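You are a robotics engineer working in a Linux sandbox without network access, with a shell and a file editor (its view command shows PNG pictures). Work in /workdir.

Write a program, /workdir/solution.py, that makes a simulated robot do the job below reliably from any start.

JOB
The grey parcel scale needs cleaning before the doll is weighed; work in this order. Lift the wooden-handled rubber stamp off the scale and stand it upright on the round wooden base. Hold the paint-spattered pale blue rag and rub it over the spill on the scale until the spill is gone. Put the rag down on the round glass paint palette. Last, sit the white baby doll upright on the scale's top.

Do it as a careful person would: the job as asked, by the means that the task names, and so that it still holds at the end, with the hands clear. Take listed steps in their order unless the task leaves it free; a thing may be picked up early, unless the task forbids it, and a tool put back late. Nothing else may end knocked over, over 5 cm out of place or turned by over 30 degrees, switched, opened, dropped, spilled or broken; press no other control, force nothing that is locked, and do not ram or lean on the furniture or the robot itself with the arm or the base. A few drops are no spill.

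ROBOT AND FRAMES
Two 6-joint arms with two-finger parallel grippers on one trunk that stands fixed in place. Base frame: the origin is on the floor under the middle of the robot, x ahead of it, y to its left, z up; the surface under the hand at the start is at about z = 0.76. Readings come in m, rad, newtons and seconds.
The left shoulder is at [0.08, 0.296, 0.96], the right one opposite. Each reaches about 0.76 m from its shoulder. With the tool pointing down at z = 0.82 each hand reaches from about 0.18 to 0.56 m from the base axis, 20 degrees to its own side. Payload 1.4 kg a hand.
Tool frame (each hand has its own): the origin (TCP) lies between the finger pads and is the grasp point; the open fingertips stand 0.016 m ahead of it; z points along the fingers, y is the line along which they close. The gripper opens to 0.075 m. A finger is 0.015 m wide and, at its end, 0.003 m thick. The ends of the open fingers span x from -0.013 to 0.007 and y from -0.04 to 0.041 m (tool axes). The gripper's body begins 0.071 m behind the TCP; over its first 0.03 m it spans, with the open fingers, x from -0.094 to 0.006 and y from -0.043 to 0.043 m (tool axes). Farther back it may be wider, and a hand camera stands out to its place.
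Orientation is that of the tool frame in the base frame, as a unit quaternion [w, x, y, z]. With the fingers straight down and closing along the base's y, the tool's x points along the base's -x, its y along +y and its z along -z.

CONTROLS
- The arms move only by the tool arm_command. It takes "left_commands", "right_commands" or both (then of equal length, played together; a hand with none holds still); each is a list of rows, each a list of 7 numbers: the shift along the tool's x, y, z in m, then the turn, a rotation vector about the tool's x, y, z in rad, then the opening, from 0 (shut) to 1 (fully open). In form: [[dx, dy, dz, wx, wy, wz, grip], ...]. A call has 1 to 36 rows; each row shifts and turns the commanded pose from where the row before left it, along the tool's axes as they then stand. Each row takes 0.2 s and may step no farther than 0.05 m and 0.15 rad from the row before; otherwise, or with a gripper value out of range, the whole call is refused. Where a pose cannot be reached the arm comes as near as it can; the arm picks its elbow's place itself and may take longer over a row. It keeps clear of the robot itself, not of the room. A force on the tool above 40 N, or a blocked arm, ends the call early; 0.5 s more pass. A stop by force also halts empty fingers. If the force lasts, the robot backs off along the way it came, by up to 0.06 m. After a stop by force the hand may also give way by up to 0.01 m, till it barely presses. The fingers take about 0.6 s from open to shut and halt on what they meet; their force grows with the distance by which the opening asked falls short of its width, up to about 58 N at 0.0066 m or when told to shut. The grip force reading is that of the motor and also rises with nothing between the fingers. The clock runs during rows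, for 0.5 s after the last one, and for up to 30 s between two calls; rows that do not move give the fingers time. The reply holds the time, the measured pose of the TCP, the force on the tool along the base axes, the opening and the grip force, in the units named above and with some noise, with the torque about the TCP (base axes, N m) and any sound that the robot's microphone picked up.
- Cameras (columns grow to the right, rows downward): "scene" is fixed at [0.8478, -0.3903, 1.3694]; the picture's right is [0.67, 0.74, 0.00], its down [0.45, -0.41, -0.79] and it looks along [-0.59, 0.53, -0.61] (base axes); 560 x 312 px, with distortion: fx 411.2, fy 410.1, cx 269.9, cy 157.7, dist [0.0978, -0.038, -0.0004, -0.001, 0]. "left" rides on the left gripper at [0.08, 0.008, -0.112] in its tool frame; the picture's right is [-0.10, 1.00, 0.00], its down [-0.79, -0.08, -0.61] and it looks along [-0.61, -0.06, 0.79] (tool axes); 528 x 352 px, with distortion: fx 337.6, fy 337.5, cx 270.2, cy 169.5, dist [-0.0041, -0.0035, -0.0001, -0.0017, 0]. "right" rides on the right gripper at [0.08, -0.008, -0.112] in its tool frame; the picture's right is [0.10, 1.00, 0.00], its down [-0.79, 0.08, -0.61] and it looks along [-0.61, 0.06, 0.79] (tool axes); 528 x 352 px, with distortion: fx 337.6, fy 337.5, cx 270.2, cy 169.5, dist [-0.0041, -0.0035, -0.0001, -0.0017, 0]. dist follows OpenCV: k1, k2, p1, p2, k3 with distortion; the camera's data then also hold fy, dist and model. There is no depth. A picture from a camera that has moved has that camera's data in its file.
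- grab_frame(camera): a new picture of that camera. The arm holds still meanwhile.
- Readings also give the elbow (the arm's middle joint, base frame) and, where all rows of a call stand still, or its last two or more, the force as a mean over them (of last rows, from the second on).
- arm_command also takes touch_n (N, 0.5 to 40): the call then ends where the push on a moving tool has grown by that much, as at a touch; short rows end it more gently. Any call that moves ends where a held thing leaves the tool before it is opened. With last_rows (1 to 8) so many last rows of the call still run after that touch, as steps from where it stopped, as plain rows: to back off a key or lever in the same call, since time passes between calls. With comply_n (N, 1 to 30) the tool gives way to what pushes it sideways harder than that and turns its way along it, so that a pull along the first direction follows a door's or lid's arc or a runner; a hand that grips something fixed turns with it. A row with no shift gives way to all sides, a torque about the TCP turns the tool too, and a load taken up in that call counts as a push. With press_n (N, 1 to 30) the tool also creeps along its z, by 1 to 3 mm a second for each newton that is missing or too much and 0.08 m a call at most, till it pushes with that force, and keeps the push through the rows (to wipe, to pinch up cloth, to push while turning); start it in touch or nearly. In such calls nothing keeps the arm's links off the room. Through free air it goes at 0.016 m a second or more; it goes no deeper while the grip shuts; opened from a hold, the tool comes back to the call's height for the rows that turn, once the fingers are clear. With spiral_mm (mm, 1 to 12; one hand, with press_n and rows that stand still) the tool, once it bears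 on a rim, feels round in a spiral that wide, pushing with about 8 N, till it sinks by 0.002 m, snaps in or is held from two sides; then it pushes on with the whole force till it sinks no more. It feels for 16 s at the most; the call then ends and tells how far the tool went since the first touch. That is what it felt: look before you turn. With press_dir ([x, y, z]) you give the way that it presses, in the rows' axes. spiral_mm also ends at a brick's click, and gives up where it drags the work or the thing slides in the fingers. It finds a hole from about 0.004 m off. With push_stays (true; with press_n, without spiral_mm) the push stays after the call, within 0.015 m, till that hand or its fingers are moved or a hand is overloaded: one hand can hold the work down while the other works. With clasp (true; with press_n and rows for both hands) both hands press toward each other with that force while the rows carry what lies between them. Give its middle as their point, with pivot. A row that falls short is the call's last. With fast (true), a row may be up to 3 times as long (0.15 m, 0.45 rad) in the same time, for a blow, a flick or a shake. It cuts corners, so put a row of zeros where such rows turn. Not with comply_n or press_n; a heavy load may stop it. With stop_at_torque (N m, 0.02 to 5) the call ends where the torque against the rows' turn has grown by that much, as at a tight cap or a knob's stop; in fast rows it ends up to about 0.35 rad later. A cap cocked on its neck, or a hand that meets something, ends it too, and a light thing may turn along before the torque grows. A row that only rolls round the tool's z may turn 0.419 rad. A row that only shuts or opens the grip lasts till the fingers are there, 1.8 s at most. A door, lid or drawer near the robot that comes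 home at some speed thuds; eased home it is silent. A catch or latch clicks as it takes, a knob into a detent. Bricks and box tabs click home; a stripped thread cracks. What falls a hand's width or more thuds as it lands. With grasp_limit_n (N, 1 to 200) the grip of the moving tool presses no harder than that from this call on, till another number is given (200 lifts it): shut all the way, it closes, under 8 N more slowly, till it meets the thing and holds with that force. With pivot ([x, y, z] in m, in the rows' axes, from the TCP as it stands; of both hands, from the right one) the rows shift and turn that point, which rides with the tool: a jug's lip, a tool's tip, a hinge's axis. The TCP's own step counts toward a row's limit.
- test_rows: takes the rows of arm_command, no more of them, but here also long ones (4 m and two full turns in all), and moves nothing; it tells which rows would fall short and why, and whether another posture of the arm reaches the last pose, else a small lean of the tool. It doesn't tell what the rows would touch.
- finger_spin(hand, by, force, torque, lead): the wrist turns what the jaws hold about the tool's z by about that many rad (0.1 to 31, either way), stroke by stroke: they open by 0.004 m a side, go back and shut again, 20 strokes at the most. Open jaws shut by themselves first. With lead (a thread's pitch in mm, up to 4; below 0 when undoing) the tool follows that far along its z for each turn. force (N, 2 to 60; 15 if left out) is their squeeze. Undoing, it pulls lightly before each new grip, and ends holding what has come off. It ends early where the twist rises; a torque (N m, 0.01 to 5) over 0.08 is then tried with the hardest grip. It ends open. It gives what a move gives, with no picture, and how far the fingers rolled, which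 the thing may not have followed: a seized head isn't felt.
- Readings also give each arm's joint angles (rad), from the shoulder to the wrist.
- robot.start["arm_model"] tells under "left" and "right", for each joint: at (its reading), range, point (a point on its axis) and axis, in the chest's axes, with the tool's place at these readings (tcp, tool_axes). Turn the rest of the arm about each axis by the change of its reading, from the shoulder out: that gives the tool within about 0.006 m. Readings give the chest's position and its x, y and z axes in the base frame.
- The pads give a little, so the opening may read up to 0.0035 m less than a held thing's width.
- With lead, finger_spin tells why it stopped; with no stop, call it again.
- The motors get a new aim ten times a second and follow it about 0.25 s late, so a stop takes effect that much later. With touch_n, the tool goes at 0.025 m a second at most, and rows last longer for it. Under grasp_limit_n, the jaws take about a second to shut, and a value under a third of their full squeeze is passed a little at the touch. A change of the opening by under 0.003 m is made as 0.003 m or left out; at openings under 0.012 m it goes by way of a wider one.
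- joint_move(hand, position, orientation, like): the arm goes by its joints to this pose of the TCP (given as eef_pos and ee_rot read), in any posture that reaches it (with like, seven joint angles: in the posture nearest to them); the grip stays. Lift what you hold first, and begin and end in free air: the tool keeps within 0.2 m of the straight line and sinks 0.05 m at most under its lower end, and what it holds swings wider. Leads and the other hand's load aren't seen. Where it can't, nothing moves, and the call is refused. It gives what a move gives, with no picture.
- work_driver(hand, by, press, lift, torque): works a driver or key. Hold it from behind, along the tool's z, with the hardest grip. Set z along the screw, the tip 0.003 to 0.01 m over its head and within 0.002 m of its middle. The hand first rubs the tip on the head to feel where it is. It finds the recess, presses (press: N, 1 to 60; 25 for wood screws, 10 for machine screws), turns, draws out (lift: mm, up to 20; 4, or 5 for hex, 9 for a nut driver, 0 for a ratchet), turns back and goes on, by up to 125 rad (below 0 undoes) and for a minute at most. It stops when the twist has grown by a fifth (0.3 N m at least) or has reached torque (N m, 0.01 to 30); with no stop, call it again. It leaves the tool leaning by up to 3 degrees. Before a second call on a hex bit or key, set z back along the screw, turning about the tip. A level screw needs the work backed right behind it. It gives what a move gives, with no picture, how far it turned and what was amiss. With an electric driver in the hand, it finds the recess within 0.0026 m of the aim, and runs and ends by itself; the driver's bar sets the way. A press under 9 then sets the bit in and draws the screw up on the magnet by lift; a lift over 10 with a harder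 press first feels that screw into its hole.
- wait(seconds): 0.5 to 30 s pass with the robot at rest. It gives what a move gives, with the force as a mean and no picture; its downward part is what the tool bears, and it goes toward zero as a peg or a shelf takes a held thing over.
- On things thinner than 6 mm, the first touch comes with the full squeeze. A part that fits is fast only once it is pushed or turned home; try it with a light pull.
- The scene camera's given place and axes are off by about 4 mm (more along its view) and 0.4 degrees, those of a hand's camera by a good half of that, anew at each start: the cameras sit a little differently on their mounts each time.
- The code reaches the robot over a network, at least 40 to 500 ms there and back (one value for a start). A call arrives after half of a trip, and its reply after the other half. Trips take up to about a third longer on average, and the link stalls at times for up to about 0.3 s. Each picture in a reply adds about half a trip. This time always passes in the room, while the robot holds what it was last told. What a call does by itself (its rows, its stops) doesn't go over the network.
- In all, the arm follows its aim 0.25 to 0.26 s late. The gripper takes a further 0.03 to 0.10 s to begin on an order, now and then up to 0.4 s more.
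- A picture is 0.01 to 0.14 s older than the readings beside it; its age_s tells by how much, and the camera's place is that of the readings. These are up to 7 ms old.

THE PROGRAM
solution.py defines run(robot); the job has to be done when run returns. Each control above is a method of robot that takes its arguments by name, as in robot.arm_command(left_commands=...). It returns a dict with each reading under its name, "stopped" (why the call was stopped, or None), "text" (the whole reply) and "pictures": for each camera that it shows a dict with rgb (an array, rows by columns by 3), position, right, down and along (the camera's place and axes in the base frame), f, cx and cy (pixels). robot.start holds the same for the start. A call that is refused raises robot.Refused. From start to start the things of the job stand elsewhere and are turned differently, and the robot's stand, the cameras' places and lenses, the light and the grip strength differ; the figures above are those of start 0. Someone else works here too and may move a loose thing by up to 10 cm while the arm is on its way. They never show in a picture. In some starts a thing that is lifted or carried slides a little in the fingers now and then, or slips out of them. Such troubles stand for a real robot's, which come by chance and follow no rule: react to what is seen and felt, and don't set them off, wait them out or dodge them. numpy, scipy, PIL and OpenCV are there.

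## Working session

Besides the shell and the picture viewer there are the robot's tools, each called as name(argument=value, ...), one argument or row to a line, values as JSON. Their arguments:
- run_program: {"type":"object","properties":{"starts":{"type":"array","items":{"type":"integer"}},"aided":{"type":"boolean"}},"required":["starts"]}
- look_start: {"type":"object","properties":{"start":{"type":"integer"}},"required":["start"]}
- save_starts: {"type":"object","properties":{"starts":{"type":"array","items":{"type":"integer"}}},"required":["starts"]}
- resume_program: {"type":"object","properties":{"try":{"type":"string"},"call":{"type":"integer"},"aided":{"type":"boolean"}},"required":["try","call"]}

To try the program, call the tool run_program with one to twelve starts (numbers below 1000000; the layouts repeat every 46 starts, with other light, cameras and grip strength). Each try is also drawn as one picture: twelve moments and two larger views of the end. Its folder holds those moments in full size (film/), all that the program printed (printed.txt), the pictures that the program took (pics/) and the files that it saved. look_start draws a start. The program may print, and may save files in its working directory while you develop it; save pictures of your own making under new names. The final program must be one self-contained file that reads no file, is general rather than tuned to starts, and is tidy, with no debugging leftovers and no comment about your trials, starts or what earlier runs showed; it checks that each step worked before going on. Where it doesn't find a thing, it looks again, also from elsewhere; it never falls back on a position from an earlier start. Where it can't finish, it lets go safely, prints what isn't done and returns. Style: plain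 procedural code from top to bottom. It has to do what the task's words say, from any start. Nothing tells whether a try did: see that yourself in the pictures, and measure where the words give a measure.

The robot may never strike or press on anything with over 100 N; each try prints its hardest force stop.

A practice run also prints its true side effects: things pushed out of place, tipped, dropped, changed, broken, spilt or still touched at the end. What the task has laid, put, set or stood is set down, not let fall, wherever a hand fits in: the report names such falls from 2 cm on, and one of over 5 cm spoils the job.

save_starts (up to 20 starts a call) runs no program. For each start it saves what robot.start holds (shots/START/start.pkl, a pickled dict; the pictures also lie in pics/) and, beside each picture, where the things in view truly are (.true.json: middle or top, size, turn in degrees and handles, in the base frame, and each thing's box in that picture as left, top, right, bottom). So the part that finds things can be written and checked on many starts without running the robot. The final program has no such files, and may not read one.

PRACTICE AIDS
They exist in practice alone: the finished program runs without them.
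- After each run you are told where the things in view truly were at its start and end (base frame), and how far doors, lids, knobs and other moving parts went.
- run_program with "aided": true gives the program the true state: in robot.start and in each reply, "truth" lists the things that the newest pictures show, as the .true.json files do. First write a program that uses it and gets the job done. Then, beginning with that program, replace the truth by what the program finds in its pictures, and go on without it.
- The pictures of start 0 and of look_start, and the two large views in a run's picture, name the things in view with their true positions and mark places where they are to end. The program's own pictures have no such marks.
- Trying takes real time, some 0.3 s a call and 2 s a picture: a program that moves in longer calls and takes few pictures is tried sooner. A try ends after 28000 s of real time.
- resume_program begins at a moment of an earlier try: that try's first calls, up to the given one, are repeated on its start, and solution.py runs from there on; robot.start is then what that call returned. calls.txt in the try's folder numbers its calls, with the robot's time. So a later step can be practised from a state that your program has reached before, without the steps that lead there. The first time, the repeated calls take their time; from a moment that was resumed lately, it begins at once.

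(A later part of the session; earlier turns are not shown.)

run_program(
  starts=[470,57,104,151,198,245,292,339,386,433],
)

```text
start 470: the program ran to its end; ended at 329 s after 225 calls; force stops 0; side effects: none; picture: runs/013_start470/film.png
truly, at the start (base frame, m): rubber stamp middle [0.359, 0.064, 0.817], turned 43.0 degrees; display base top [0.51, -0.117, 0.771], turned 166.0 degrees; paint rag middle [0.253, 0.308, 0.761], its own corners [[0.143, 0.401, 0.761], [0.158, 0.204, 0.761], [0.356, 0.218, 0.761], [0.341, 0.415, 0.761]], 100% lying open; glass lid palette middle [0.483, 0.3, 0.768], turned 165.0 degrees; baby doll middle [0.314, -0.293, 0.795], turned 46.0 degrees; parcel scale pan top [0.298, 0.07, 0.778], turned -90.0 degrees; doll right arm middle [0.325, -0.255, 0.805], turned to -0.0 degrees (shut 0.0, open 60.0); parcel scale middle [0.28, 0.07, 0.769], turned -90.0 degrees; parcel scale tare button middle [0.194, 0.015, 0.779], slid to -0.0 (shut 0.0, open 0.002); doll right leg middle [0.309, -0.253, 0.771], turned to -0.0 degrees (shut 0.0, open 80.0); display base middle [0.51, -0.117, 0.766], turned 166.0 degrees; doll left leg middle [0.274, -0.29, 0.771], turned to -0.0 degrees (shut 0.0, open 80.0); moss bag middle [0.529, 0.04, 0.77]; yarn comb middle [0.67, -0.09, 0.762], turned -82.0 degrees; spare glue stick middle [0.728, -0.035, 0.768], turned -95.0 degrees; spare glue stick middle [0.741, -0.035, 0.768], turned -95.0 degrees
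truly, at the end (base frame, m): rubber stamp middle [0.508, -0.114, 0.811], turned 15.0 degrees; display base top [0.51, -0.117, 0.771], turned 166.0 degrees; paint rag middle [0.48, 0.327, 0.785], its own corners [[0.453, 0.318, 0.775], [0.449, 0.268, 0.774], [0.498, 0.338, 0.774], [0.535, 0.338, 0.779]], 24% lying open; glass lid palette middle [0.483, 0.3, 0.768], turned 165.0 degrees; baby doll middle [0.3, 0.07, 0.813], turned 86.0 degrees; parcel scale pan top [0.298, 0.07, 0.778], turned -90.0 degrees; silicone finger cap middle [0.448, 0.457, 0.767], turned 161.0 degrees; doll right arm middle [0.284, 0.106, 0.823], turned to -0.0 degrees (shut 0.0, open 60.0); silicone finger cap middle [0.5, 0.473, 0.767], turned -137.0 degrees; doll head middle [0.298, 0.07, 0.878], turned to -0.1 degrees (shut 0.0, open 90.0); doll right leg middle [0.271, 0.098, 0.789], turned to 0.0 degrees (shut 0.0, open 80.0); silicone finger cap middle [0.53, 0.551, 0.767], turned -161.0 degrees; parcel scale middle [0.28, 0.07, 0.769], turned -90.0 degrees; doll left leg middle [0.268, 0.047, 0.789], turned to 0.0 degrees (shut 0.0, open 80.0); glue gun trigger middle [0.563, 0.599, 0.777], turned to -0.0 degrees (shut 0.0, open 17.0); parcel scale tare button middle [0.194, 0.015, 0.779], slid to -0.0 (shut 0.0, open 0.002)
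truly, parts that move: doll right arm turns from 0 (shut) to 60 (open) degrees: -0 at the start, -0 to -0 on the way, -0 at the end; parcel scale tare button slides from 0 (shut) to 2 (open) mm: -0 at the start, -0 to -0 on the way, -0 at the end; doll right leg turns from 0 (shut) to 80 (open) degrees: -0 at the start, -0 to -0 on the way, 0 at the end; doll left leg turns from 0 (shut) to 80 (open) degrees: -0 at the start, -0 to -0 on the way, 0 at the end; doll head turns from 0 (shut) to 90 (open) degrees: -0 at the start, -0.1 to -0 on the way, -0.1 at the end; doll left arm turns from 0 (shut) to 60 (open) degrees: -0 at the start, -0 to -0 on the way, -0 at the end; glue gun trigger turns from 0 (shut) to 17 (open) degrees: -0 at the start, -0 to -0 on the way, -0 at the end; glue gun switch slides from 0 (shut) to 8 (open) mm: 8 at the start, 8 to 8 on the way, 8 at the end
Done: find the things
Done: stand the stamp on the wooden base
Done: wipe the spill off the scale
Done: put the rag on the palette
Done: sit the doll on the scale

start 57: the program ran to its end; ended at 226 s after 177 calls; force stops 0; side effects: none; picture: runs/013_start57/film.png
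truly, at the start (base frame, m): rubber stamp middle [0.342, 0.062, 0.817], turned 57.0 degrees; display base top [0.498, -0.195, 0.771], turned -130.0 degrees; paint rag middle [0.253, 0.308, 0.761], its own corners [[0.143, 0.401, 0.761], [0.158, 0.204, 0.761], [0.356, 0.218, 0.761], [0.341, 0.415, 0.761]], 100% lying open; glass lid palette middle [0.515, 0.254, 0.768], turned 176.0 degrees; baby doll middle [0.269, -0.201, 0.795], turned 130.0 degrees; parcel scale pan top [0.298, 0.07, 0.778], turned -90.0 degrees; doll head middle [0.267, -0.202, 0.86], turned to -0.0 degrees (shut 0.0, open 90.0); doll right arm middle [0.233, -0.186, 0.805], turned to -0.0 degrees (shut 0.0, open 60.0); parcel scale middle [0.28, 0.07, 0.769], turned -90.0 degrees; doll left arm middle [0.277, -0.239, 0.805], turned to -0.0 degrees (shut 0.0, open 60.0); doll right leg middle [0.229, -0.202, 0.771], turned to -0.0 degrees (shut 0.0, open 80.0); display base middle [0.498, -0.195, 0.766], turned -130.0 degrees; moss bag middle [0.529, 0.04, 0.77]; silicone finger cap middle [0.448, 0.457, 0.767], turned 161.0 degrees; silicone finger cap middle [0.5, 0.473, 0.767], turned -137.0 degrees; yarn comb middle [0.67, -0.09, 0.762], turned -82.0 degrees
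truly, at the end (base frame, m): rubber stamp middle [0.491, -0.19, 0.811], turned 21.0 degrees; display base top [0.498, -0.195, 0.771], turned -130.0 degrees; paint rag middle [0.519, 0.273, 0.786], its own corners [[0.481, 0.272, 0.775], [0.473, 0.262, 0.774], [0.57, 0.263, 0.772], [0.608, 0.293, 0.761]], 26% lying open; glass lid palette middle [0.515, 0.254, 0.768], turned 176.0 degrees; baby doll middle [0.308, 0.068, 0.813], turned -169.0 degrees; parcel scale pan top [0.298, 0.07, 0.778], turned -90.0 degrees; silicone finger cap middle [0.448, 0.457, 0.767], turned 161.0 degrees; silicone finger cap middle [0.5, 0.473, 0.767], turned -137.0 degrees; doll head middle [0.309, 0.066, 0.878], turned to -0.0 degrees (shut 0.0, open 90.0); parcel scale middle [0.28, 0.07, 0.769], turned -90.0 degrees; doll left arm middle [0.346, 0.057, 0.823], turned to -0.0 degrees (shut 0.0, open 60.0); doll right leg middle [0.289, 0.033, 0.789], turned to 0.0 degrees (shut 0.0, open 80.0); doll left leg middle [0.339, 0.042, 0.789], turned to 0.0 degrees (shut 0.0, open 80.0); display base middle [0.498, -0.195, 0.766], turned -130.0 degrees
truly, parts that move: doll head turns from 0 (shut) to 90 (open) degrees: -0 at the start, -0 to -0 on the way, -0 at the end; doll right arm turns from 0 (shut) to 60 (open) degrees: -0 at the start, -0 to -0 on the way, -0 at the end; doll left arm turns from 0 (shut) to 60 (open) degrees: -0 at the start, -0 to -0 on the way, -0 at the end; doll right leg turns from 0 (shut) to 80 (open) degrees: -0 at the start, -0 to -0 on the way, 0 at the end; glue gun trigger turns from 0 (shut) to 17 (open) degrees: -0 at the start, -0 to -0 on the way, -0 at the end; parcel scale tare button slides from 0 (shut) to 2 (open) mm: -0 at the start,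 -0 to -0 on the way, -0 at the end; doll left leg turns from 0 (shut) to 80 (open) degrees: -0 at the start, -0 to -0 on the way, 0 at the end
Done: find the things
Done: stand the stamp on the wooden base
Done: wipe the spill off the scale
Done: put the rag on the palette
Done: sit the doll on the scale

start 104: the program ran to its end; ended at 220 s after 179 calls; force stops 0; side effects: none; picture: runs/013_start104/film.png
truly, at the start (base frame, m): rubber stamp middle [0.381, 0.123, 0.817], turned 68.0 degrees; display base top [0.588, -0.044, 0.771], turned 18.0 degrees; paint rag middle [0.303, 0.358, 0.761], its own corners [[0.193, 0.451, 0.761], [0.208, 0.254, 0.761], [0.406, 0.268, 0.761], [0.391, 0.465, 0.761]], 100% lying open; glass lid palette middle [0.545, 0.357, 0.768], turned -96.0 degrees; baby doll middle [0.283, -0.184, 0.795], turned 134.0 degrees; parcel scale pan top [0.348, 0.12, 0.778], turned -90.0 degrees; doll head middle [0.282, -0.185, 0.86], turned to -0.0 degrees (shut 0.0, open 90.0); doll right arm middle [0.246, -0.172, 0.805], turned to -0.0 degrees (shut 0.0, open 60.0); parcel scale middle [0.33, 0.12, 0.769], turned -90.0 degrees; parcel scale tare button middle [0.244, 0.065, 0.779], slid to -0.0 (shut 0.0, open 0.002); doll left arm middle [0.294, -0.222, 0.805], turned to -0.0 degrees (shut 0.0, open 60.0); doll right leg middle [0.243, -0.187, 0.771], turned to 0.0 degrees (shut 0.0, open 80.0); doll left leg middle [0.278, -0.224, 0.771], turned to -0.0 degrees (shut 0.0, open 80.0); moss bag middle [0.579, 0.09, 0.77]; display base middle [0.588, -0.044, 0.766], turned 18.0 degrees; silicone finger cap middle [0.498, 0.507, 0.767], turned 161.0 degrees
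truly, at the end (base frame, m): rubber stamp middle [0.597, -0.042, 0.811], turned 42.0 degrees; display base top [0.588, -0.044, 0.771], turned 18.0 degrees; paint rag middle [0.547, 0.362, 0.785], its own corners [[0.479, 0.396, 0.771], [0.513, 0.32, 0.774], [0.601, 0.365, 0.774], [0.627, 0.38, 0.768]], 33% lying open; glass lid palette middle [0.545, 0.357, 0.768], turned -96.0 degrees; baby doll middle [0.35, 0.118, 0.813], turned 163.0 degrees; parcel scale pan top [0.348, 0.12, 0.778], turned -90.0 degrees; silicone finger cap middle [0.498, 0.507, 0.767], turned 161.0 degrees; doll head middle [0.35, 0.116, 0.878], turned to -0.0 degrees (shut 0.0, open 90.0); silicone finger cap middle [0.55, 0.523, 0.767], turned -137.0 degrees; parcel scale middle [0.33, 0.12, 0.769], turned -90.0 degrees; doll right leg middle [0.317, 0.095, 0.789], turned to 0.0 degrees (shut 0.0, open 80.0); doll left arm middle [0.378, 0.09, 0.823], turned to -0.0 degrees (shut 0.0, open 60.0); doll left leg middle [0.366, 0.081, 0.789], turned to 0.0 degrees (shut 0.0, open 80.0); silicone finger cap middle [0.58, 0.601, 0.767], turned -161.0 degrees
truly, parts that move: doll head turns from 0 (shut) to 90 (open) degrees: -0 at the start, -0 to -0 on the way, -0 at the end; doll right arm turns from 0 (shut) to 60 (open) degrees: -0 at the start, -0 to -0 on the way, -0 at the end; parcel scale tare button slides from 0 (shut) to 2 (open) mm: -0 at the start, -0 to -0 on the way, -0 at the end; doll left arm turns from 0 (shut) to 60 (open) degrees: -0 at the start, -0 to -0 on the way, -0 at the end; doll right leg turns from 0 (shut) to 80 (open) degrees: 0 at the start, 0 to 0 on the way, 0 at the end; doll left leg turns from 0 (shut) to 80 (open) degrees: -0 at the start, -0 to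 -0 on the way, 0 at the end
Done: find the things
Done: stand the stamp on the wooden base
Done: wipe the spill off the scale
Done: put the rag on the palette
Done: sit the doll on the scale

start 151: the program ran to its end; ended at 218 s after 175 calls; force stops 0; side effects: none; picture: runs/013_start151/film.png
truly, at the start (base frame, m): rubber stamp middle [0.357, 0.119, 0.817], turned -99.0 degrees; display base top [0.52, -0.066, 0.771], turned 46.0 degrees; paint rag middle [0.253, 0.358, 0.761], its own corners [[0.143, 0.451, 0.761], [0.158, 0.254, 0.761], [0.356, 0.268, 0.761], [0.341, 0.465, 0.761]], 100% lying open; glass lid palette middle [0.515, 0.368, 0.768], turned -93.0 degrees; baby doll middle [0.231, -0.064, 0.795], turned -108.0 degrees; parcel scale pan top [0.298, 0.12, 0.778], turned -90.0 degrees; doll head middle [0.233, -0.065, 0.86], turned to 0.0 degrees (shut 0.0, open 90.0); doll left arm middle [0.259, -0.037, 0.805], turned to -0.0 degrees (shut 0.0, open 60.0); doll right arm middle [0.238, -0.103, 0.805], turned to -0.0 degrees (shut 0.0, open 60.0); doll left leg middle [0.268, -0.049, 0.771], turned to -0.0 degrees (shut 0.0, open 80.0); doll right leg middle [0.253, -0.098, 0.771], turned to -0.0 degrees (shut 0.0, open 80.0); parcel scale tare button middle [0.194, 0.065, 0.779], slid to -0.0 (shut 0.0, open 0.002); parcel scale middle [0.28, 0.12, 0.769], turned -90.0 degrees; display base middle [0.52, -0.066, 0.766], turned 46.0 degrees; moss bag middle [0.529, 0.09, 0.77]; silicone finger cap middle [0.448, 0.508, 0.767], turned 161.0 degrees
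truly, at the end (base frame, m): rubber stamp middle [0.518, -0.07, 0.811], turned -126.0 degrees; display base top [0.52, -0.066, 0.771], turned 46.0 degrees; paint rag middle [0.504, 0.38, 0.787], its own corners [[0.54, 0.453, 0.768], [0.472, 0.36, 0.776], [0.479, 0.375, 0.775], [0.537, 0.362, 0.776]], 22% lying open; glass lid palette middle [0.515, 0.368, 0.768], turned -93.0 degrees; baby doll middle [0.295, 0.114, 0.813], turned -100.0 degrees; silicone finger cap middle [0.448, 0.508, 0.767], turned 161.0 degrees; doll left arm middle [0.319, 0.145, 0.823], turned to -0.0 degrees (shut 0.0, open 60.0); doll head middle [0.297, 0.113, 0.878], turned to -0.0 degrees (shut 0.0, open 90.0); silicone finger cap middle [0.5, 0.523, 0.767], turned -137.0 degrees; doll left leg middle [0.33, 0.133, 0.789], turned to 0.0 degrees (shut 0.0, open 80.0); parcel scale middle [0.28, 0.12, 0.769], turned -90.0 degrees; doll right arm middle [0.307, 0.076, 0.823], turned to -0.0 degrees (shut 0.0, open 60.0); doll right leg middle [0.322, 0.083, 0.789], turned to 0.0 degrees (shut 0.0, open 80.0); silicone finger cap middle [0.53, 0.601, 0.767], turned -161.0 degrees; glue gun trigger middle [0.563, 0.65, 0.777], turned to -0.0 degrees (shut 0.0, open 17.0)
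truly, parts that move: doll head turns from 0 (shut) to 90 (open) degrees: 0 at the start, -0.1 to 0 on the way, -0 at the end; doll left arm turns from 0 (shut) to 60 (open) degrees: -0 at the start, -0 to -0 on the way, -0 at the end; doll right arm turns from 0 (shut) to 60 (open) degrees: -0 at the start, -0 to -0 on the way, -0 at the end; doll left leg turns from 0 (shut) to 80 (open) degrees: -0 at the start, -0 to -0 on the way, 0 at the end; doll right leg turns from 0 (shut) to 80 (open) degrees: -0 at the start, -0 to -0 on the way, 0 at the end; parcel scale tare button slides from 0 (shut) to 2 (open) mm: -0 at the start, -0 to -0 on the way, -0 at the end; glue gun trigger turns from 0 (shut) to 17 (open) degrees: -0 at the start, -0 to -0 on the way, -0 at the end; loaded glue stick slides from 0 (shut) to 110 (open) mm: 0 at the start, 0 to 0 on the way, 0 at the end
Done: find the things
Done: stand the stamp on the wooden base
Done: wipe the spill off the scale
Done: put the rag on the palette
Done: sit the doll on the scale

start 198: the program ran to its end; ended at 289 s after 176 calls; force stops 0; side effects: none; picture: runs/013_start198/film.png
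truly, at the start (base frame, m): rubber stamp middle [0.335, 0.109, 0.817], turned -86.0 degrees; display base top [0.545, -0.071, 0.771], turned -89.0 degrees; paint rag middle [0.253, 0.358, 0.761], its own corners [[0.143, 0.451, 0.761], [0.158, 0.254, 0.761], [0.356, 0.268, 0.761], [0.341, 0.465, 0.761]], 100% lying open; glass lid palette middle [0.467, 0.365, 0.768], turned 172.0 degrees; baby doll middle [0.211, -0.113, 0.795], turned -75.0 degrees; parcel scale pan top [0.298, 0.12, 0.778], turned -90.0 degrees; doll head middle [0.213, -0.113, 0.86], turned to -0.0 degrees (shut 0.0, open 90.0); doll left arm middle [0.22, -0.075, 0.805], turned to -0.0 degrees (shut 0.0, open 60.0); doll right arm middle [0.237, -0.142, 0.805], turned to -0.0 degrees (shut 0.0, open 60.0); doll left leg middle [0.235, -0.081, 0.771], turned to -0.0 degrees (shut 0.0, open 80.0); doll right leg middle [0.248, -0.13, 0.771], turned to -0.0 degrees (shut 0.0, open 80.0); parcel scale tare button middle [0.194, 0.065, 0.779], slid to -0.0 (shut 0.0, open 0.002); parcel scale middle [0.28, 0.12, 0.769], turned -90.0 degrees; silicone finger cap middle [0.448, 0.507, 0.767], turned 161.0 degrees; display base middle [0.545, -0.071, 0.766], turned -89.0 degrees; silicone finger cap middle [0.5, 0.523, 0.767], turned -137.0 degrees
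truly, at the end (base frame, m): rubber stamp middle [0.541, -0.073, 0.811], turned -115.0 degrees; display base top [0.545, -0.071, 0.771], turned -88.0 degrees; paint rag middle [0.465, 0.361, 0.785], its own corners [[0.446, 0.402, 0.776], [0.452, 0.304, 0.772], [0.502, 0.381, 0.776], [0.547, 0.4, 0.767]], 31% lying open; glass lid palette middle [0.467, 0.365, 0.768], turned 172.0 degrees; baby doll middle [0.295, 0.112, 0.813], turned -66.0 degrees; parcel scale pan top [0.298, 0.12, 0.778], turned -90.0 degrees; doll left arm middle [0.297, 0.152, 0.823], turned to -0.0 degrees (shut 0.0, open 60.0); silicone finger cap middle [0.448, 0.507, 0.767], turned 161.0 degrees; doll head middle [0.297, 0.113, 0.878], turned to -0.0 degrees (shut 0.0, open 90.0); doll left leg middle [0.313, 0.149, 0.789], turned to 0.0 degrees (shut 0.0, open 80.0); silicone finger cap middle [0.5, 0.523, 0.767], turned -137.0 degrees; parcel scale middle [0.28, 0.12, 0.769], turned -90.0 degrees; doll right arm middle [0.326, 0.088, 0.823], turned to -0.0 degrees (shut 0.0, open 60.0); doll right leg middle [0.334, 0.102, 0.789], turned to 0.0 degrees (shut 0.0, open 80.0); parcel scale tare button middle [0.194, 0.065, 0.779], slid to -0.0 (shut 0.0, open 0.002); silicone finger cap middle [0.53, 0.601, 0.767], turned -161.0 degrees
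truly, parts that move: doll head turns from 0 (shut) to 90 (open) degrees: -0 at the start, -0 to -0 on the way, -0 at the end; doll left arm turns from 0 (shut) to 60 (open) degrees: -0 at the start, -0 to -0 on the way, -0 at the end; doll right arm turns from 0 (shut) to 60 (open) degrees: -0 at the start, -0 to -0 on the way, -0 at the end; doll left leg turns from 0 (shut) to 80 (open) degrees: -0 at the start, -0 to -0 on the way, 0 at the end; doll right leg turns from 0 (shut) to 80 (open) degrees: -0 at the start, -0 to -0 on the way, 0 at the end; parcel scale tare button slides from 0 (shut) to 2 (open) mm: -0 at the start, -0 to -0 on the way, -0 at the end; glue gun stand turns from 70 (shut) to 0 (open) degrees: 0 at the start, 0 to 0 on the way, 0 at the end
Done: find the things
Done: stand the stamp on the wooden base
Done: wipe the spill off the scale
Done: put the rag on the palette
Done: sit the doll on the scale

start 245: the program ran to its end; ended at 349 s after 229 calls; force stops 0; side effects: none; picture: runs/013_start245/film.png
truly, at the start (base frame, m): rubber stamp middle [0.398, 0.17, 0.817], turned -90.0 degrees; display base top [0.499, -0.031, 0.771], turned -10.0 degrees; paint rag middle [0.303, 0.408, 0.761], its own corners [[0.193, 0.501, 0.761], [0.208, 0.304, 0.761], [0.406, 0.318, 0.761], [0.391, 0.515, 0.761]], 100% lying open; glass lid palette middle [0.537, 0.373, 0.768], turned 84.0 degrees; baby doll middle [0.309, -0.028, 0.795], turned -147.0 degrees; parcel scale pan top [0.348, 0.17, 0.778], turned -90.0 degrees; doll head middle [0.31, -0.03, 0.86], turned to -0.0 degrees (shut 0.0, open 90.0); doll left arm middle [0.348, -0.024, 0.805], turned to -0.0 degrees (shut 0.0, open 60.0); doll left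 leg middle [0.347, -0.04, 0.771], turned to -0.0 degrees (shut 0.0, open 80.0); parcel scale tare button middle [0.244, 0.115, 0.779], slid to -0.0 (shut 0.0, open 0.002); doll right leg middle [0.305, -0.068, 0.771], turned to -0.0 degrees (shut 0.0, open 80.0); parcel scale middle [0.33, 0.17, 0.769], turned -90.0 degrees; display base middle [0.499, -0.031, 0.766], turned -10.0 degrees; moss bag middle [0.579, 0.14, 0.77]; yarn comb middle [0.72, 0.01, 0.762], turned -82.0 degrees; silicone finger cap middle [0.498, 0.557, 0.767], turned 161.0 degrees
truly, at the end (base frame, m): rubber stamp middle [0.497, -0.031, 0.811], turned -60.0 degrees; display base top [0.499, -0.031, 0.771], turned -10.0 degrees; paint rag middle [0.545, 0.377, 0.785], its own corners [[0.501, 0.403, 0.777], [0.525, 0.344, 0.781], [0.575, 0.352, 0.774], [0.602, 0.414, 0.77]], 30% lying open; glass lid palette middle [0.537, 0.373, 0.768], turned 84.0 degrees; baby doll middle [0.351, 0.175, 0.813], turned -136.0 degrees; doll head middle [0.352, 0.174, 0.878], turned to -0.0 degrees (shut 0.0, open 90.0); doll left arm middle [0.389, 0.186, 0.823], turned to -0.0 degrees (shut 0.0, open 60.0); parcel scale middle [0.33, 0.17, 0.769], turned -90.0 degrees; doll left leg middle [0.391, 0.171, 0.789], turned to 0.0 degrees (shut 0.0, open 80.0); doll right leg middle [0.354, 0.135, 0.789], turned to 0.0 degrees (shut 0.0, open 80.0); parcel scale tare button middle [0.244, 0.115, 0.779], slid to -0.0 (shut 0.0, open 0.002); silicone finger cap middle [0.498, 0.557, 0.767], turned 161.0 degrees; silicone finger cap middle [0.55, 0.573, 0.767], turned -137.0 degrees
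truly, parts that move: doll head turns from 0 (shut) to 90 (open) degrees: -0 at the start, -0 to -0 on the way, -0 at the end; doll left arm turns from 0 (shut) to 60 (open) degrees: -0 at the start, -0 to -0 on the way, -0 at the end; doll left leg turns from 0 (shut) to 80 (open) degrees: -0 at the start, -0 to -0 on the way, 0 at the end; parcel scale tare button slides from 0 (shut) to 2 (open) mm: -0 at the start, -0 to -0 on the way, -0 at the end; doll right leg turns from 0 (shut) to 80 (open) degrees: -0 at the start, -0 to -0 on the way, 0 at the end; doll right arm turns from 0 (shut) to 60 (open) degrees: -0 at the start, -0 to -0 on the way, -0 at the end; glue gun trigger turns from 0 (shut) to 17 (open) degrees: -0 at the start, -0 to -0 on the way, -0 at the end
Done: find the things
Done: stand the stamp on the wooden base
Done: wipe the spill off the scale
Done: put the rag on the palette
Done: sit the doll on the scale

start 292: the program ran to its end; ended at 265 s after 186 calls; force stops 0; side effects: none; picture: runs/013_start292/film.png
truly, at the start (base frame, m): rubber stamp middle [0.348, 0.17, 0.817], turned -90.0 degrees; display base top [0.449, -0.116, 0.771], turned 121.0 degrees; paint rag middle [0.253, 0.408, 0.761], its own corners [[0.143, 0.501, 0.761], [0.158, 0.304, 0.761], [0.356, 0.318, 0.761], [0.341, 0.515, 0.761]], 100% lying open; glass lid palette middle [0.487, 0.415, 0.768], turned 167.0 degrees; baby doll middle [0.29, -0.023, 0.795], turned 32.0 degrees; parcel scale pan top [0.298, 0.17, 0.778], turned -90.0 degrees; doll head middle [0.289, -0.021, 0.86], turned to -0.0 degrees (shut 0.0, open 90.0); doll left arm middle [0.251, -0.025, 0.805], turned to -0.0 degrees (shut 0.0, open 60.0);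 doll right arm middle [0.31, 0.011, 0.805], turned to -0.0 degrees (shut 0.0, open 60.0); doll left leg middle [0.252, -0.01, 0.771], turned to -0.0 degrees (shut 0.0, open 80.0); doll right leg middle [0.295, 0.017, 0.771], turned to -0.0 degrees (shut 0.0, open 80.0); parcel scale middle [0.28, 0.17, 0.769], turned -90.0 degrees; display base middle [0.449, -0.116, 0.766], turned 121.0 degrees; moss bag middle [0.529, 0.14, 0.77]; silicone finger cap middle [0.448, 0.557, 0.767], turned 161.0 degrees; glue trimming middle [0.602, 0.238, 0.761], its own corners [[0.588, 0.25, 0.761], [0.603, 0.232, 0.761], [0.614, 0.23, 0.761], [0.616, 0.237, 0.761]], 100% lying open
truly, at the end (base frame, m): rubber stamp middle [0.454, -0.117, 0.811], turned -105.0 degrees; display base top [0.449, -0.116, 0.771], turned 121.0 degrees; paint rag middle [0.484, 0.399, 0.789], its own corners [[0.517, 0.401, 0.775], [0.438, 0.393, 0.78], [0.45, 0.42, 0.775], [0.499, 0.436, 0.777]], 20% lying open; glass lid palette middle [0.487, 0.415, 0.768], turned 167.0 degrees; baby doll middle [0.3, 0.17, 0.813], turned 43.0 degrees; parcel scale pan top [0.298, 0.17, 0.778], turned -90.0 degrees; doll right arm middle [0.313, 0.208, 0.823], turned to -0.0 degrees (shut 0.0, open 60.0); doll head middle [0.299, 0.172, 0.878], turned to 0.1 degrees (shut 0.0, open 90.0); doll right leg middle [0.298, 0.211, 0.789], turned to 0.0 degrees (shut 0.0, open 80.0); doll left arm middle [0.263, 0.16, 0.823], turned to -0.0 degrees (shut 0.0, open 60.0); silicone finger cap middle [0.448, 0.557, 0.767], turned 161.0 degrees; parcel scale middle [0.28, 0.17, 0.769], turned -90.0 degrees; silicone finger cap middle [0.5, 0.573, 0.767], turned -137.0 degrees; parcel scale tare button middle [0.194, 0.115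, 0.779], slid to -0.0 (shut 0.0, open 0.002); silicone finger cap middle [0.53, 0.651, 0.767], turned -161.0 degrees
truly, parts that move: doll head turns from 0 (shut) to 90 (open) degrees: -0 at the start, -0 to 0.1 on the way, 0.1 at the end; doll left arm turns from 0 (shut) to 60 (open) degrees: -0 at the start, -0 to -0 on the way, -0 at the end; doll right arm turns from 0 (shut) to 60 (open) degrees: -0 at the start, -0 to -0 on the way, -0 at the end; doll left leg turns from 0 (shut) to 80 (open) degrees: -0 at the start, -0 to -0 on the way, 0 at the end; doll right leg turns from 0 (shut) to 80 (open) degrees: -0 at the start, -0 to -0 on the way, 0 at the end; parcel scale tare button slides from 0 (shut) to 2 (open) mm: -0 at the start, -0 to -0 on the way, -0 at the end; glue gun trigger turns from 0 (shut) to 17 (open) degrees: -0 at the start, -0 to -0 on the way, -0 at the end; glue gun stand turns from 70 (shut) to 0 (open) degrees: 0 at the start, 0 to 0 on the way, 0 at the end
Done: find the things
Done: stand the stamp on the wooden base
Done: wipe the spill off the scale
Done: put the rag on the palette
Done: sit the doll on the scale

start 339: the program ran to its end; ended at 273 s after 169 calls; force stops 0; side effects: none; picture: runs/013_start339/film.png
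truly, at the start (base frame, m): rubber stamp middle [0.339, 0.131, 0.817], turned 95.0 degrees; display base top [0.524, -0.14, 0.771], turned 81.0 degrees; paint rag middle [0.253, 0.358, 0.761], its own corners [[0.143, 0.451, 0.761], [0.158, 0.254, 0.761], [0.356, 0.268, 0.761], [0.341, 0.465, 0.761]], 100% lying open; glass lid palette middle [0.495, 0.369, 0.768], turned -13.0 degrees; baby doll middle [0.357, -0.217, 0.795], turned -52.0 degrees; parcel scale pan top [0.298, 0.12, 0.778], turned -90.0 degrees; silicone finger cap middle [0.448, 0.508, 0.767], turned 161.0 degrees; doll head middle [0.359, -0.216, 0.86], turned to 0.0 degrees (shut 0.0, open 90.0); parcel scale tare button middle [0.194, 0.065, 0.779], slid to -0.0 (shut 0.0, open 0.002); doll left arm middle [0.35, -0.178, 0.805], turned to -0.0 degrees (shut 0.0, open 60.0); silicone finger cap middle [0.5, 0.523, 0.767], turned -137.0 degrees; parcel scale middle [0.28, 0.12, 0.769], turned -90.0 degrees; doll left leg middle [0.366, -0.178, 0.771], turned to -0.0 degrees (shut 0.0, open 80.0); doll right arm middle [0.393, -0.233, 0.805], turned to -0.0 degrees (shut 0.0, open 60.0); doll right leg middle [0.397, -0.218, 0.771], turned to -0.0 degrees (shut 0.0, open 80.0); silicone finger cap middle [0.53, 0.601, 0.767], turned -161.0 degrees
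truly, at the end (base frame, m): rubber stamp middle [0.515, -0.142, 0.811], turned 23.0 degrees; display base top [0.524, -0.14, 0.771], turned 81.0 degrees; paint rag middle [0.494, 0.375, 0.786], its own corners [[0.497, 0.357, 0.781], [0.469, 0.411, 0.779], [0.462, 0.404, 0.774], [0.537, 0.326, 0.772]], 29% lying open; glass lid palette middle [0.495, 0.369, 0.768], turned -13.0 degrees; baby doll middle [0.295, 0.123, 0.813], turned -3.0 degrees; parcel scale pan top [0.298, 0.12, 0.778], turned -90.0 degrees; silicone finger cap middle [0.448, 0.508, 0.767], turned 161.0 degrees; doll head middle [0.295, 0.125, 0.878], turned to 0.1 degrees (shut 0.0, open 90.0); doll left leg middle [0.271, 0.155, 0.789], turned to 0.0 degrees (shut 0.0, open 80.0); doll right arm middle [0.33, 0.14, 0.823], turned to -0.0 degrees (shut 0.0, open 60.0); doll right leg middle [0.322, 0.153, 0.789], turned to 0.0 degrees (shut 0.0, open 80.0); silicone finger cap middle [0.5, 0.523, 0.767], turned -137.0 degrees; parcel scale middle [0.28, 0.12, 0.769], turned -90.0 degrees; silicone finger cap middle [0.53, 0.601, 0.767], turned -161.0 degrees; parcel scale tare button middle [0.194, 0.065, 0.779], slid to -0.0 (shut 0.0, open 0.002); glue gun trigger middle [0.563, 0.65, 0.777], turned to -0.0 degrees (shut 0.0, open 17.0)
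truly, parts that move: doll head turns from 0 (shut) to 90 (open) degrees: 0 at the start, 0 to 0.1 on the way, 0.1 at the end; parcel scale tare button slides from 0 (shut) to 2 (open) mm: -0 at the start, -0 to -0 on the way, -0 at the end; doll left arm turns from 0 (shut) to 60 (open) degrees: -0 at the start, -0 to -0 on the way, -0 at the end; doll left leg turns from 0 (shut) to 80 (open) degrees: -0 at the start, -0 to -0 on the way, 0 at the end; doll right arm turns from 0 (shut) to 60 (open) degrees: -0 at the start, -0 to -0 on the way, -0 at the end; doll right leg turns from 0 (shut) to 80 (open) degrees: -0 at the start, -0 to -0 on the way, 0 at the end; glue gun trigger turns from 0 (shut) to 17 (open) degrees: -0 at the start, -0 to -0 on the way, -0 at the end; glue gun stand turns from 70 (shut) to 0 (open) degrees: 0 at the start, 0 to 0 on the way, 0 at the end
Done: find the things
Done: stand the stamp on the wooden base
Done: wipe the spill off the scale
Done: put the rag on the palette
Done: sit the doll on the scale

start 386: the program ran to its end; ended at 219 s after 179 calls; force stops 0; side effects: none; picture: runs/013_start386/film.png
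truly, at the start (base frame, m): rubber stamp middle [0.347, 0.159, 0.817], turned -106.0 degrees; display base top [0.516, -0.058, 0.771], turned -72.0 degrees; paint rag middle [0.253, 0.408, 0.761], its own corners [[0.143, 0.501, 0.761], [0.158, 0.304, 0.761], [0.356, 0.318, 0.761], [0.341, 0.515, 0.761]], 100% lying open; glass lid palette middle [0.491, 0.389, 0.768], turned 122.0 degrees; baby doll middle [0.377, -0.168, 0.795], turned -44.0 degrees; parcel scale pan top [0.298, 0.17, 0.778], turned -90.0 degrees; parcel scale tare button middle [0.194, 0.115, 0.779], slid to -0.0 (shut 0.0, open 0.002); parcel scale middle [0.28, 0.17, 0.769], turned -90.0 degrees; doll left arm middle [0.365, -0.131, 0.805], turned to -0.0 degrees (shut 0.0, open 60.0); doll head middle [0.378, -0.167, 0.86], turned to 0.0 degrees (shut 0.0, open 90.0); doll left leg middle [0.38, -0.128, 0.771], turned to 0.0 degrees (shut 0.0, open 80.0); doll right arm middle [0.415, -0.179, 0.805], turned to -0.0 degrees (shut 0.0, open 60.0); doll right leg middle [0.417, -0.164, 0.771], turned to 0.0 degrees (shut 0.0, open 80.0); silicone finger cap middle [0.448, 0.557, 0.767], turned 161.0 degrees; moss bag middle [0.529, 0.14, 0.77]; display base middle [0.516, -0.058, 0.766], turned -72.0 degrees
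truly, at the end (base frame, m): rubber stamp middle [0.511, -0.057, 0.811], turned -152.0 degrees; display base top [0.516, -0.058, 0.771], turned -72.0 degrees; paint rag middle [0.495, 0.409, 0.787], its own corners [[0.528, 0.364, 0.774], [0.445, 0.401, 0.774], [0.49, 0.389, 0.777], [0.511, 0.396, 0.785]], 20% lying open; glass lid palette middle [0.491, 0.389, 0.768], turned 122.0 degrees; baby doll middle [0.307, 0.175, 0.813], turned 0.0 degrees; doll head middle [0.307, 0.177, 0.878], turned to -3.8 degrees (shut 0.0, open 90.0); doll left arm middle [0.272, 0.193, 0.823], turned to -0.0 degrees (shut 0.0, open 60.0); doll left leg middle [0.281, 0.206, 0.789], turned to 0.0 degrees (shut 0.0, open 80.0); silicone finger cap middle [0.448, 0.557, 0.767], turned 161.0 degrees; doll right arm middle [0.341, 0.194, 0.823], turned to -0.0 degrees (shut 0.0, open 60.0); doll right leg middle [0.332, 0.207, 0.789], turned to 0.0 degrees (shut 0.0, open 80.0); parcel scale middle [0.28, 0.17, 0.769], turned -90.0 degrees; silicone finger cap middle [0.5, 0.573, 0.767], turned -137.0 degrees; parcel scale tare button middle [0.194, 0.115, 0.779], slid to -0.0 (shut 0.0, open 0.002); silicone finger cap middle [0.53, 0.651, 0.767], turned -161.0 degrees
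truly, parts that move: parcel scale tare button slides from 0 (shut) to 2 (open) mm: -0 at the start, -0 to -0 on the way, -0 at the end; doll left arm turns from 0 (shut) to 60 (open) degrees: -0 at the start, -0 to -0 on the way, -0 at the end; doll head turns from 0 (shut) to 90 (open) degrees: 0 at the start, -3.8 to 0 on the way, -3.8 at the end; doll left leg turns from 0 (shut) to 80 (open) degrees: 0 at the start, 0 to 0 on the way, 0 at the end; doll right arm turns from 0 (shut) to 60 (open) degrees: -0 at the start, -0 to -0 on the way, -0 at the end; doll right leg turns from 0 (shut) to 80 (open) degrees: 0 at the start, 0 to 0 on the way, 0 at the end; glue gun trigger turns from 0 (shut) to 17 (open) degrees: -0 at the start, -0 to -0 on the way, -0 at the end
Done: find the things
Done: stand the stamp on the wooden base
Done: wipe the spill off the scale
Done: put the rag on the palette
Done: sit the doll on the scale

start 433: the program ran to its end; ended at 261 s after 183 calls; force stops 0; side effects: none; picture: runs/013_start433/film.png
truly, at the start (base frame, m): rubber stamp middle [0.386, 0.059, 0.817], turned -10.0 degrees; display base top [0.488, -0.14, 0.771], turned 160.0 degrees; paint rag middle [0.303, 0.308, 0.761], its own corners [[0.193, 0.401, 0.761], [0.208, 0.204, 0.761], [0.406, 0.218, 0.761], [0.391, 0.415, 0.761]], 100% lying open; glass lid palette middle [0.52, 0.332, 0.768], turned 4.0 degrees; baby doll middle [0.253, -0.14, 0.795], turned 144.0 degrees; parcel scale pan top [0.348, 0.07, 0.778], turned -90.0 degrees; doll head middle [0.252, -0.142, 0.86], turned to 0.0 degrees (shut 0.0, open 90.0); doll right arm middle [0.214, -0.135, 0.805], turned to -0.0 degrees (shut 0.0, open 60.0); parcel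 scale tare button middle [0.244, 0.015, 0.779], slid to -0.0 (shut 0.0, open 0.002); doll left arm middle [0.27, -0.175, 0.805], turned to -0.0 degrees (shut 0.0, open 60.0); doll right leg middle [0.214, -0.15, 0.771], turned to -0.0 degrees (shut 0.0, open 80.0); parcel scale middle [0.33, 0.07, 0.769], turned -90.0 degrees; doll left leg middle [0.255, -0.18, 0.771], turned to -0.0 degrees (shut 0.0, open 80.0); silicone finger cap middle [0.498, 0.457, 0.767], turned 161.0 degrees; silicone finger cap middle [0.55, 0.473, 0.767], turned -137.0 degrees; display base middle [0.488, -0.14, 0.766], turned 160.0 degrees
truly, at the end (base frame, m): rubber stamp middle [0.483, -0.145, 0.811], turned -38.0 degrees; display base top [0.488, -0.14, 0.771], turned 160.0 degrees; paint rag middle [0.511, 0.374, 0.787], its own corners [[0.468, 0.359, 0.772], [0.468, 0.362, 0.774], [0.559, 0.353, 0.774], [0.55, 0.365, 0.774]], 21% lying open; glass lid palette middle [0.52, 0.332, 0.768], turned 4.0 degrees; silicone finger cap middle [0.498, 0.457, 0.767], turned 161.0 degrees; silicone finger cap middle [0.55, 0.473, 0.767], turned -137.0 degrees; silicone finger cap middle [0.58, 0.551, 0.767], turned -161.0 degrees; doll right leg middle [0.316, 0.058, 0.789], turned to 0.0 degrees (shut 0.0, open 80.0); parcel scale middle [0.33, 0.07, 0.769], turned -90.0 degrees
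truly, parts that move: doll head turns from 0 (shut) to 90 (open) degrees: 0 at the start, 0 to 0 on the way, 0 at the end; doll right arm turns from 0 (shut) to 60 (open) degrees: -0 at the start, -0 to -0 on the way, -0 at the end; parcel scale tare button slides from 0 (shut) to 2 (open) mm: -0 at the start, -0 to -0 on the way, -0 at the end; doll left arm turns from 0 (shut) to 60 (open) degrees: -0 at the start, -0 to -0 on the way, -0 at the end; doll right leg turns from 0 (shut) to 80 (open) degrees: -0 at the start, -0 to -0 on the way, 0 at the end; doll left leg turns from 0 (shut) to 80 (open) degrees: -0 at the start, -0 to -0 on the way, 0 at the end; glue gun trigger turns from 0 (shut) to 17 (open) degrees: -0 at the start, -0 to -0 on the way, -0 at the end; glue gun stand turns from 70 (shut) to 0 (open) degrees: 0 at the start, 0 to 0 on the way, 0 at the end
Done: find the things
Done: stand the stamp on the wooden base
Done: wipe the spill off the scale
Done: put the rag on the palette
Done: sit the doll on the scale
```

```bash
cd /workdir/runs && for s in 470 245 198; do echo == $s; grep -E "MISS|STOP|SOUND|< (inspect|rub|grasp|take_rag|lies_on|stands_on|lay_rag|stand_on)" 013_start$s/log.txt | cut -c1-150; done; echo; sed -n '/> lay_rag/,/< lay_rag/p' 013_start433/log.txt | cut -c1-170; grep -h "bias" 013_start433/log.txt
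```

```text
== 470
  35.3   MISS stamp #6 right  r [0] other 0.36 shift None err None 0.5s
  37.1   MISS stamp #7 right  r [0] other 0.35 shift None err None 0.5s
  55.1  < grasp True tcp [0.365, 0.069, 0.837] op 0.03 28.7 Fz 1.3 
  84.8  < stands_on True tcp [0.397, -0.167, 0.978] op 0.0749 0.1 Fz 2.8
  84.8 < stand_on True tcp [0.397, -0.167, 0.978] op 0.0749 0.1 Fz 2.8
  97.2   MISS rag #18 scene  r [0] other 0.16 shift None err None 0.2s
 112.3 < take_rag True tcp [0.274, 0.33, 0.947] op 0.0022 23.2 Fz -3.0
 125.5 < inspect_scale <(5750, 3)> tcp [0.224, -0.442, 0.981] op 0.0749 0.1 Fz -0.2
 160.1 < rub True tcp [0.331, 0.062, 0.808] op 0.0022 23.3 Fz 6.6
 177.6 < inspect_scale <(65, 3)> tcp [0.229, -0.443, 0.982] op 0.0749 0.1 Fz -2.7
 205.7 < rub True tcp [0.278, 0.087, 0.807] op 0.0022 23.4 Fz 4.8
 222.4 < inspect_scale [] tcp [0.226, -0.447, 0.981] op 0.0749 0.0 Fz 0.9
 236.7  < lies_on_palette True tcp [0.395, 0.319, 0.98] op 0.075 0.0 Fz 2.5
 236.7 < lay_rag True tcp [0.395, 0.319, 0.98] op 0.075 0.0 Fz 2.5
 264.2  < grasp True tcp [0.319, -0.295, 0.859] op 0.0549 26.1 Fz 0.1 
 268.6   STOP right doll None ['stopped in row 4 (right hand): the held thing left the tool; the commanded pose is now the measured one'] [0.316, -0.2
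 272.3   MISS doll #39 right  r [0] other 0.34 shift None err None 0.5s
 272.3  < stands_on False tcp [0.237, -0.015, 0.984] op 0.075 0.1 Fz -1.6
 294.0  < grasp True tcp [0.341, -0.294, 0.851] op 0.0535 28.2 Fz 0.5 
 323.3  < stands_on True tcp [0.236, -0.012, 0.973] op 0.075 0.2 Fz 3.4
 323.3 < stand_on True tcp [0.236, -0.012, 0.973] op 0.075 0.2 Fz 3.4
== 245
  52.0   MISS stamp #10 right  r [0] other 0.53 shift None err None 0.8s
  56.3  < grasp True tcp [0.407, 0.183, 0.826] op 0.03 26.6 Fz 0.8 
 101.4  < stands_on False tcp [0.359, -0.108, 0.981] op 0.0749 0.0 Fz -3.0
 121.3  < grasp True tcp [0.476, -0.042, 0.824] op 0.0304 27.2 Fz 0.9 
 158.6  < stands_on True tcp [0.365, -0.093, 0.975] op 0.0746 0.0 Fz -1.8
 158.6 < stand_on True tcp [0.365, -0.093, 0.975] op 0.0746 0.0 Fz -1.8
 187.4 < take_rag True tcp [0.3, 0.432, 0.945] op 0.0023 38.4 Fz -0.6
 200.7 < inspect_scale <(6168, 3)> tcp [0.225, -0.443, 0.982] op 0.0746 0.0 Fz -2.4
 239.4 < rub True tcp [0.374, 0.163, 0.805] op 0.0023 38.3 Fz 8.9
 257.9 < inspect_scale [] tcp [0.225, -0.443, 0.979] op 0.0746 0.0 Fz -1.9
 264.2   MISS palette #32 scene  r [0] other 0.26 shift None err None 0.2s
 274.7  < lies_on_palette True tcp [0.413, 0.368, 0.98] op 0.0746 0.0 Fz 2.4
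 274.7 < lay_rag True tcp [0.413, 0.368, 0.98] op 0.0746 0.0 Fz 2.4
 300.9   MISS doll #39 right  r [0] other 0.43 shift None err None 1.2s
 304.7  < grasp True tcp [0.305, -0.016, 0.851] op 0.0548 26.6 Fz -0.4 
 309.5    MISS scale #40 right  r [0] other 0.5 shift None err None 0.5s
 342.1  < stands_on True tcp [0.254, 0.037, 0.98] op 0.0749 0.0 Fz 2.3
 342.1 < stand_on True tcp [0.254, 0.037, 0.98] op 0.0749 0.0 Fz 2.3
== 198
  62.8  < grasp True tcp [0.342, 0.116, 0.839] op 0.0302 28.5 Fz 0.0 
  99.8  < stands_on True tcp [0.411, -0.139, 0.975] op 0.0749 0.0 Fz 2.1
  99.8 < stand_on True tcp [0.411, -0.139, 0.975] op 0.0749 0.0 Fz 2.1
 132.7 < take_rag True tcp [0.265, 0.38, 0.944] op 0.0022 57.3 Fz -3.9
 146.5 < inspect_scale <(5749, 3)> tcp [0.227, -0.444, 0.98] op 0.0749 0.1 Fz 0.2
 185.8 < rub True tcp [0.325, 0.109, 0.801] op 0.0022 57.6 Fz 6.8
 204.6 < inspect_scale [] tcp [0.228, -0.444, 0.977] op 0.0749 0.1 Fz -0.6
 210.6   MISS palette #25 scene  r [0] other 0.14 shift None err None 0.2s
 221.5   MISS palette #26 left  r [0] other 0.23 shift None err None 0.2s
 221.5  < lies_on_palette True tcp [0.383, 0.367, 0.976] op 0.0751 0.1 Fz 2.4
 221.5 < lay_rag True tcp [0.383, 0.367, 0.976] op 0.0751 0.1 Fz 2.4
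 249.4  < grasp True tcp [0.224, -0.101, 0.85] op 0.0533 27.3 Fz 0.8 
 282.8  < stands_on True tcp [0.23, 0.012, 0.974] op 0.0751 0.1 Fz 2.2
 282.8 < stand_on True tcp [0.23, 0.012, 0.974] op 0.0751 0.1 Fz 2.2

 181.3 > lay_rag left
 181.3  > look_past_rag left palette 0.025
 182.7   spot palette #25 left [0.505, 0.343, 0.773, 0.119] r [0.53] other -0.07 shift [-1  3  0] err None 0.2s
 182.7  < look_past_rag True tcp [0.321, 0.423, 0.977] op 0.0024 13.7 Fz -3.3
 186.5  > has_moved palette
 186.5   spot palette #26 scene [0.5, 0.323, 0.773, 0.003] r [0.51] other 0.07 shift [ -6 -17   0] err None 0.2s
 186.5  < has_moved False 
 193.4  > lies_on_palette left
 196.2   spot palette #27 left [0.508, 0.34, 0.773, -0.021] r [0.37] other 0.05 shift [2 0 0] err None 0.2s
 196.2   spot rag #27 left [0.485, 0.373, 0.762, 0.0] r [0] other None shift [-21  33 -11] err None 0.0s
 196.2  < lies_on_palette True tcp [0.401, 0.332, 0.977] op 0.075 0.1 Fz 2.6
 196.2 < lay_rag True tcp [0.401, 0.332, 0.977] op 0.075 0.1 Fz 2.6
  16.7 < calibrate True bias [ 0.3  0.8 -0. ] [0.0, 0.0, 0.003]
  29.1 < calibrate True bias [-2.  -2.1 -0.7] [-0.01, 0.011, 0.001]
```

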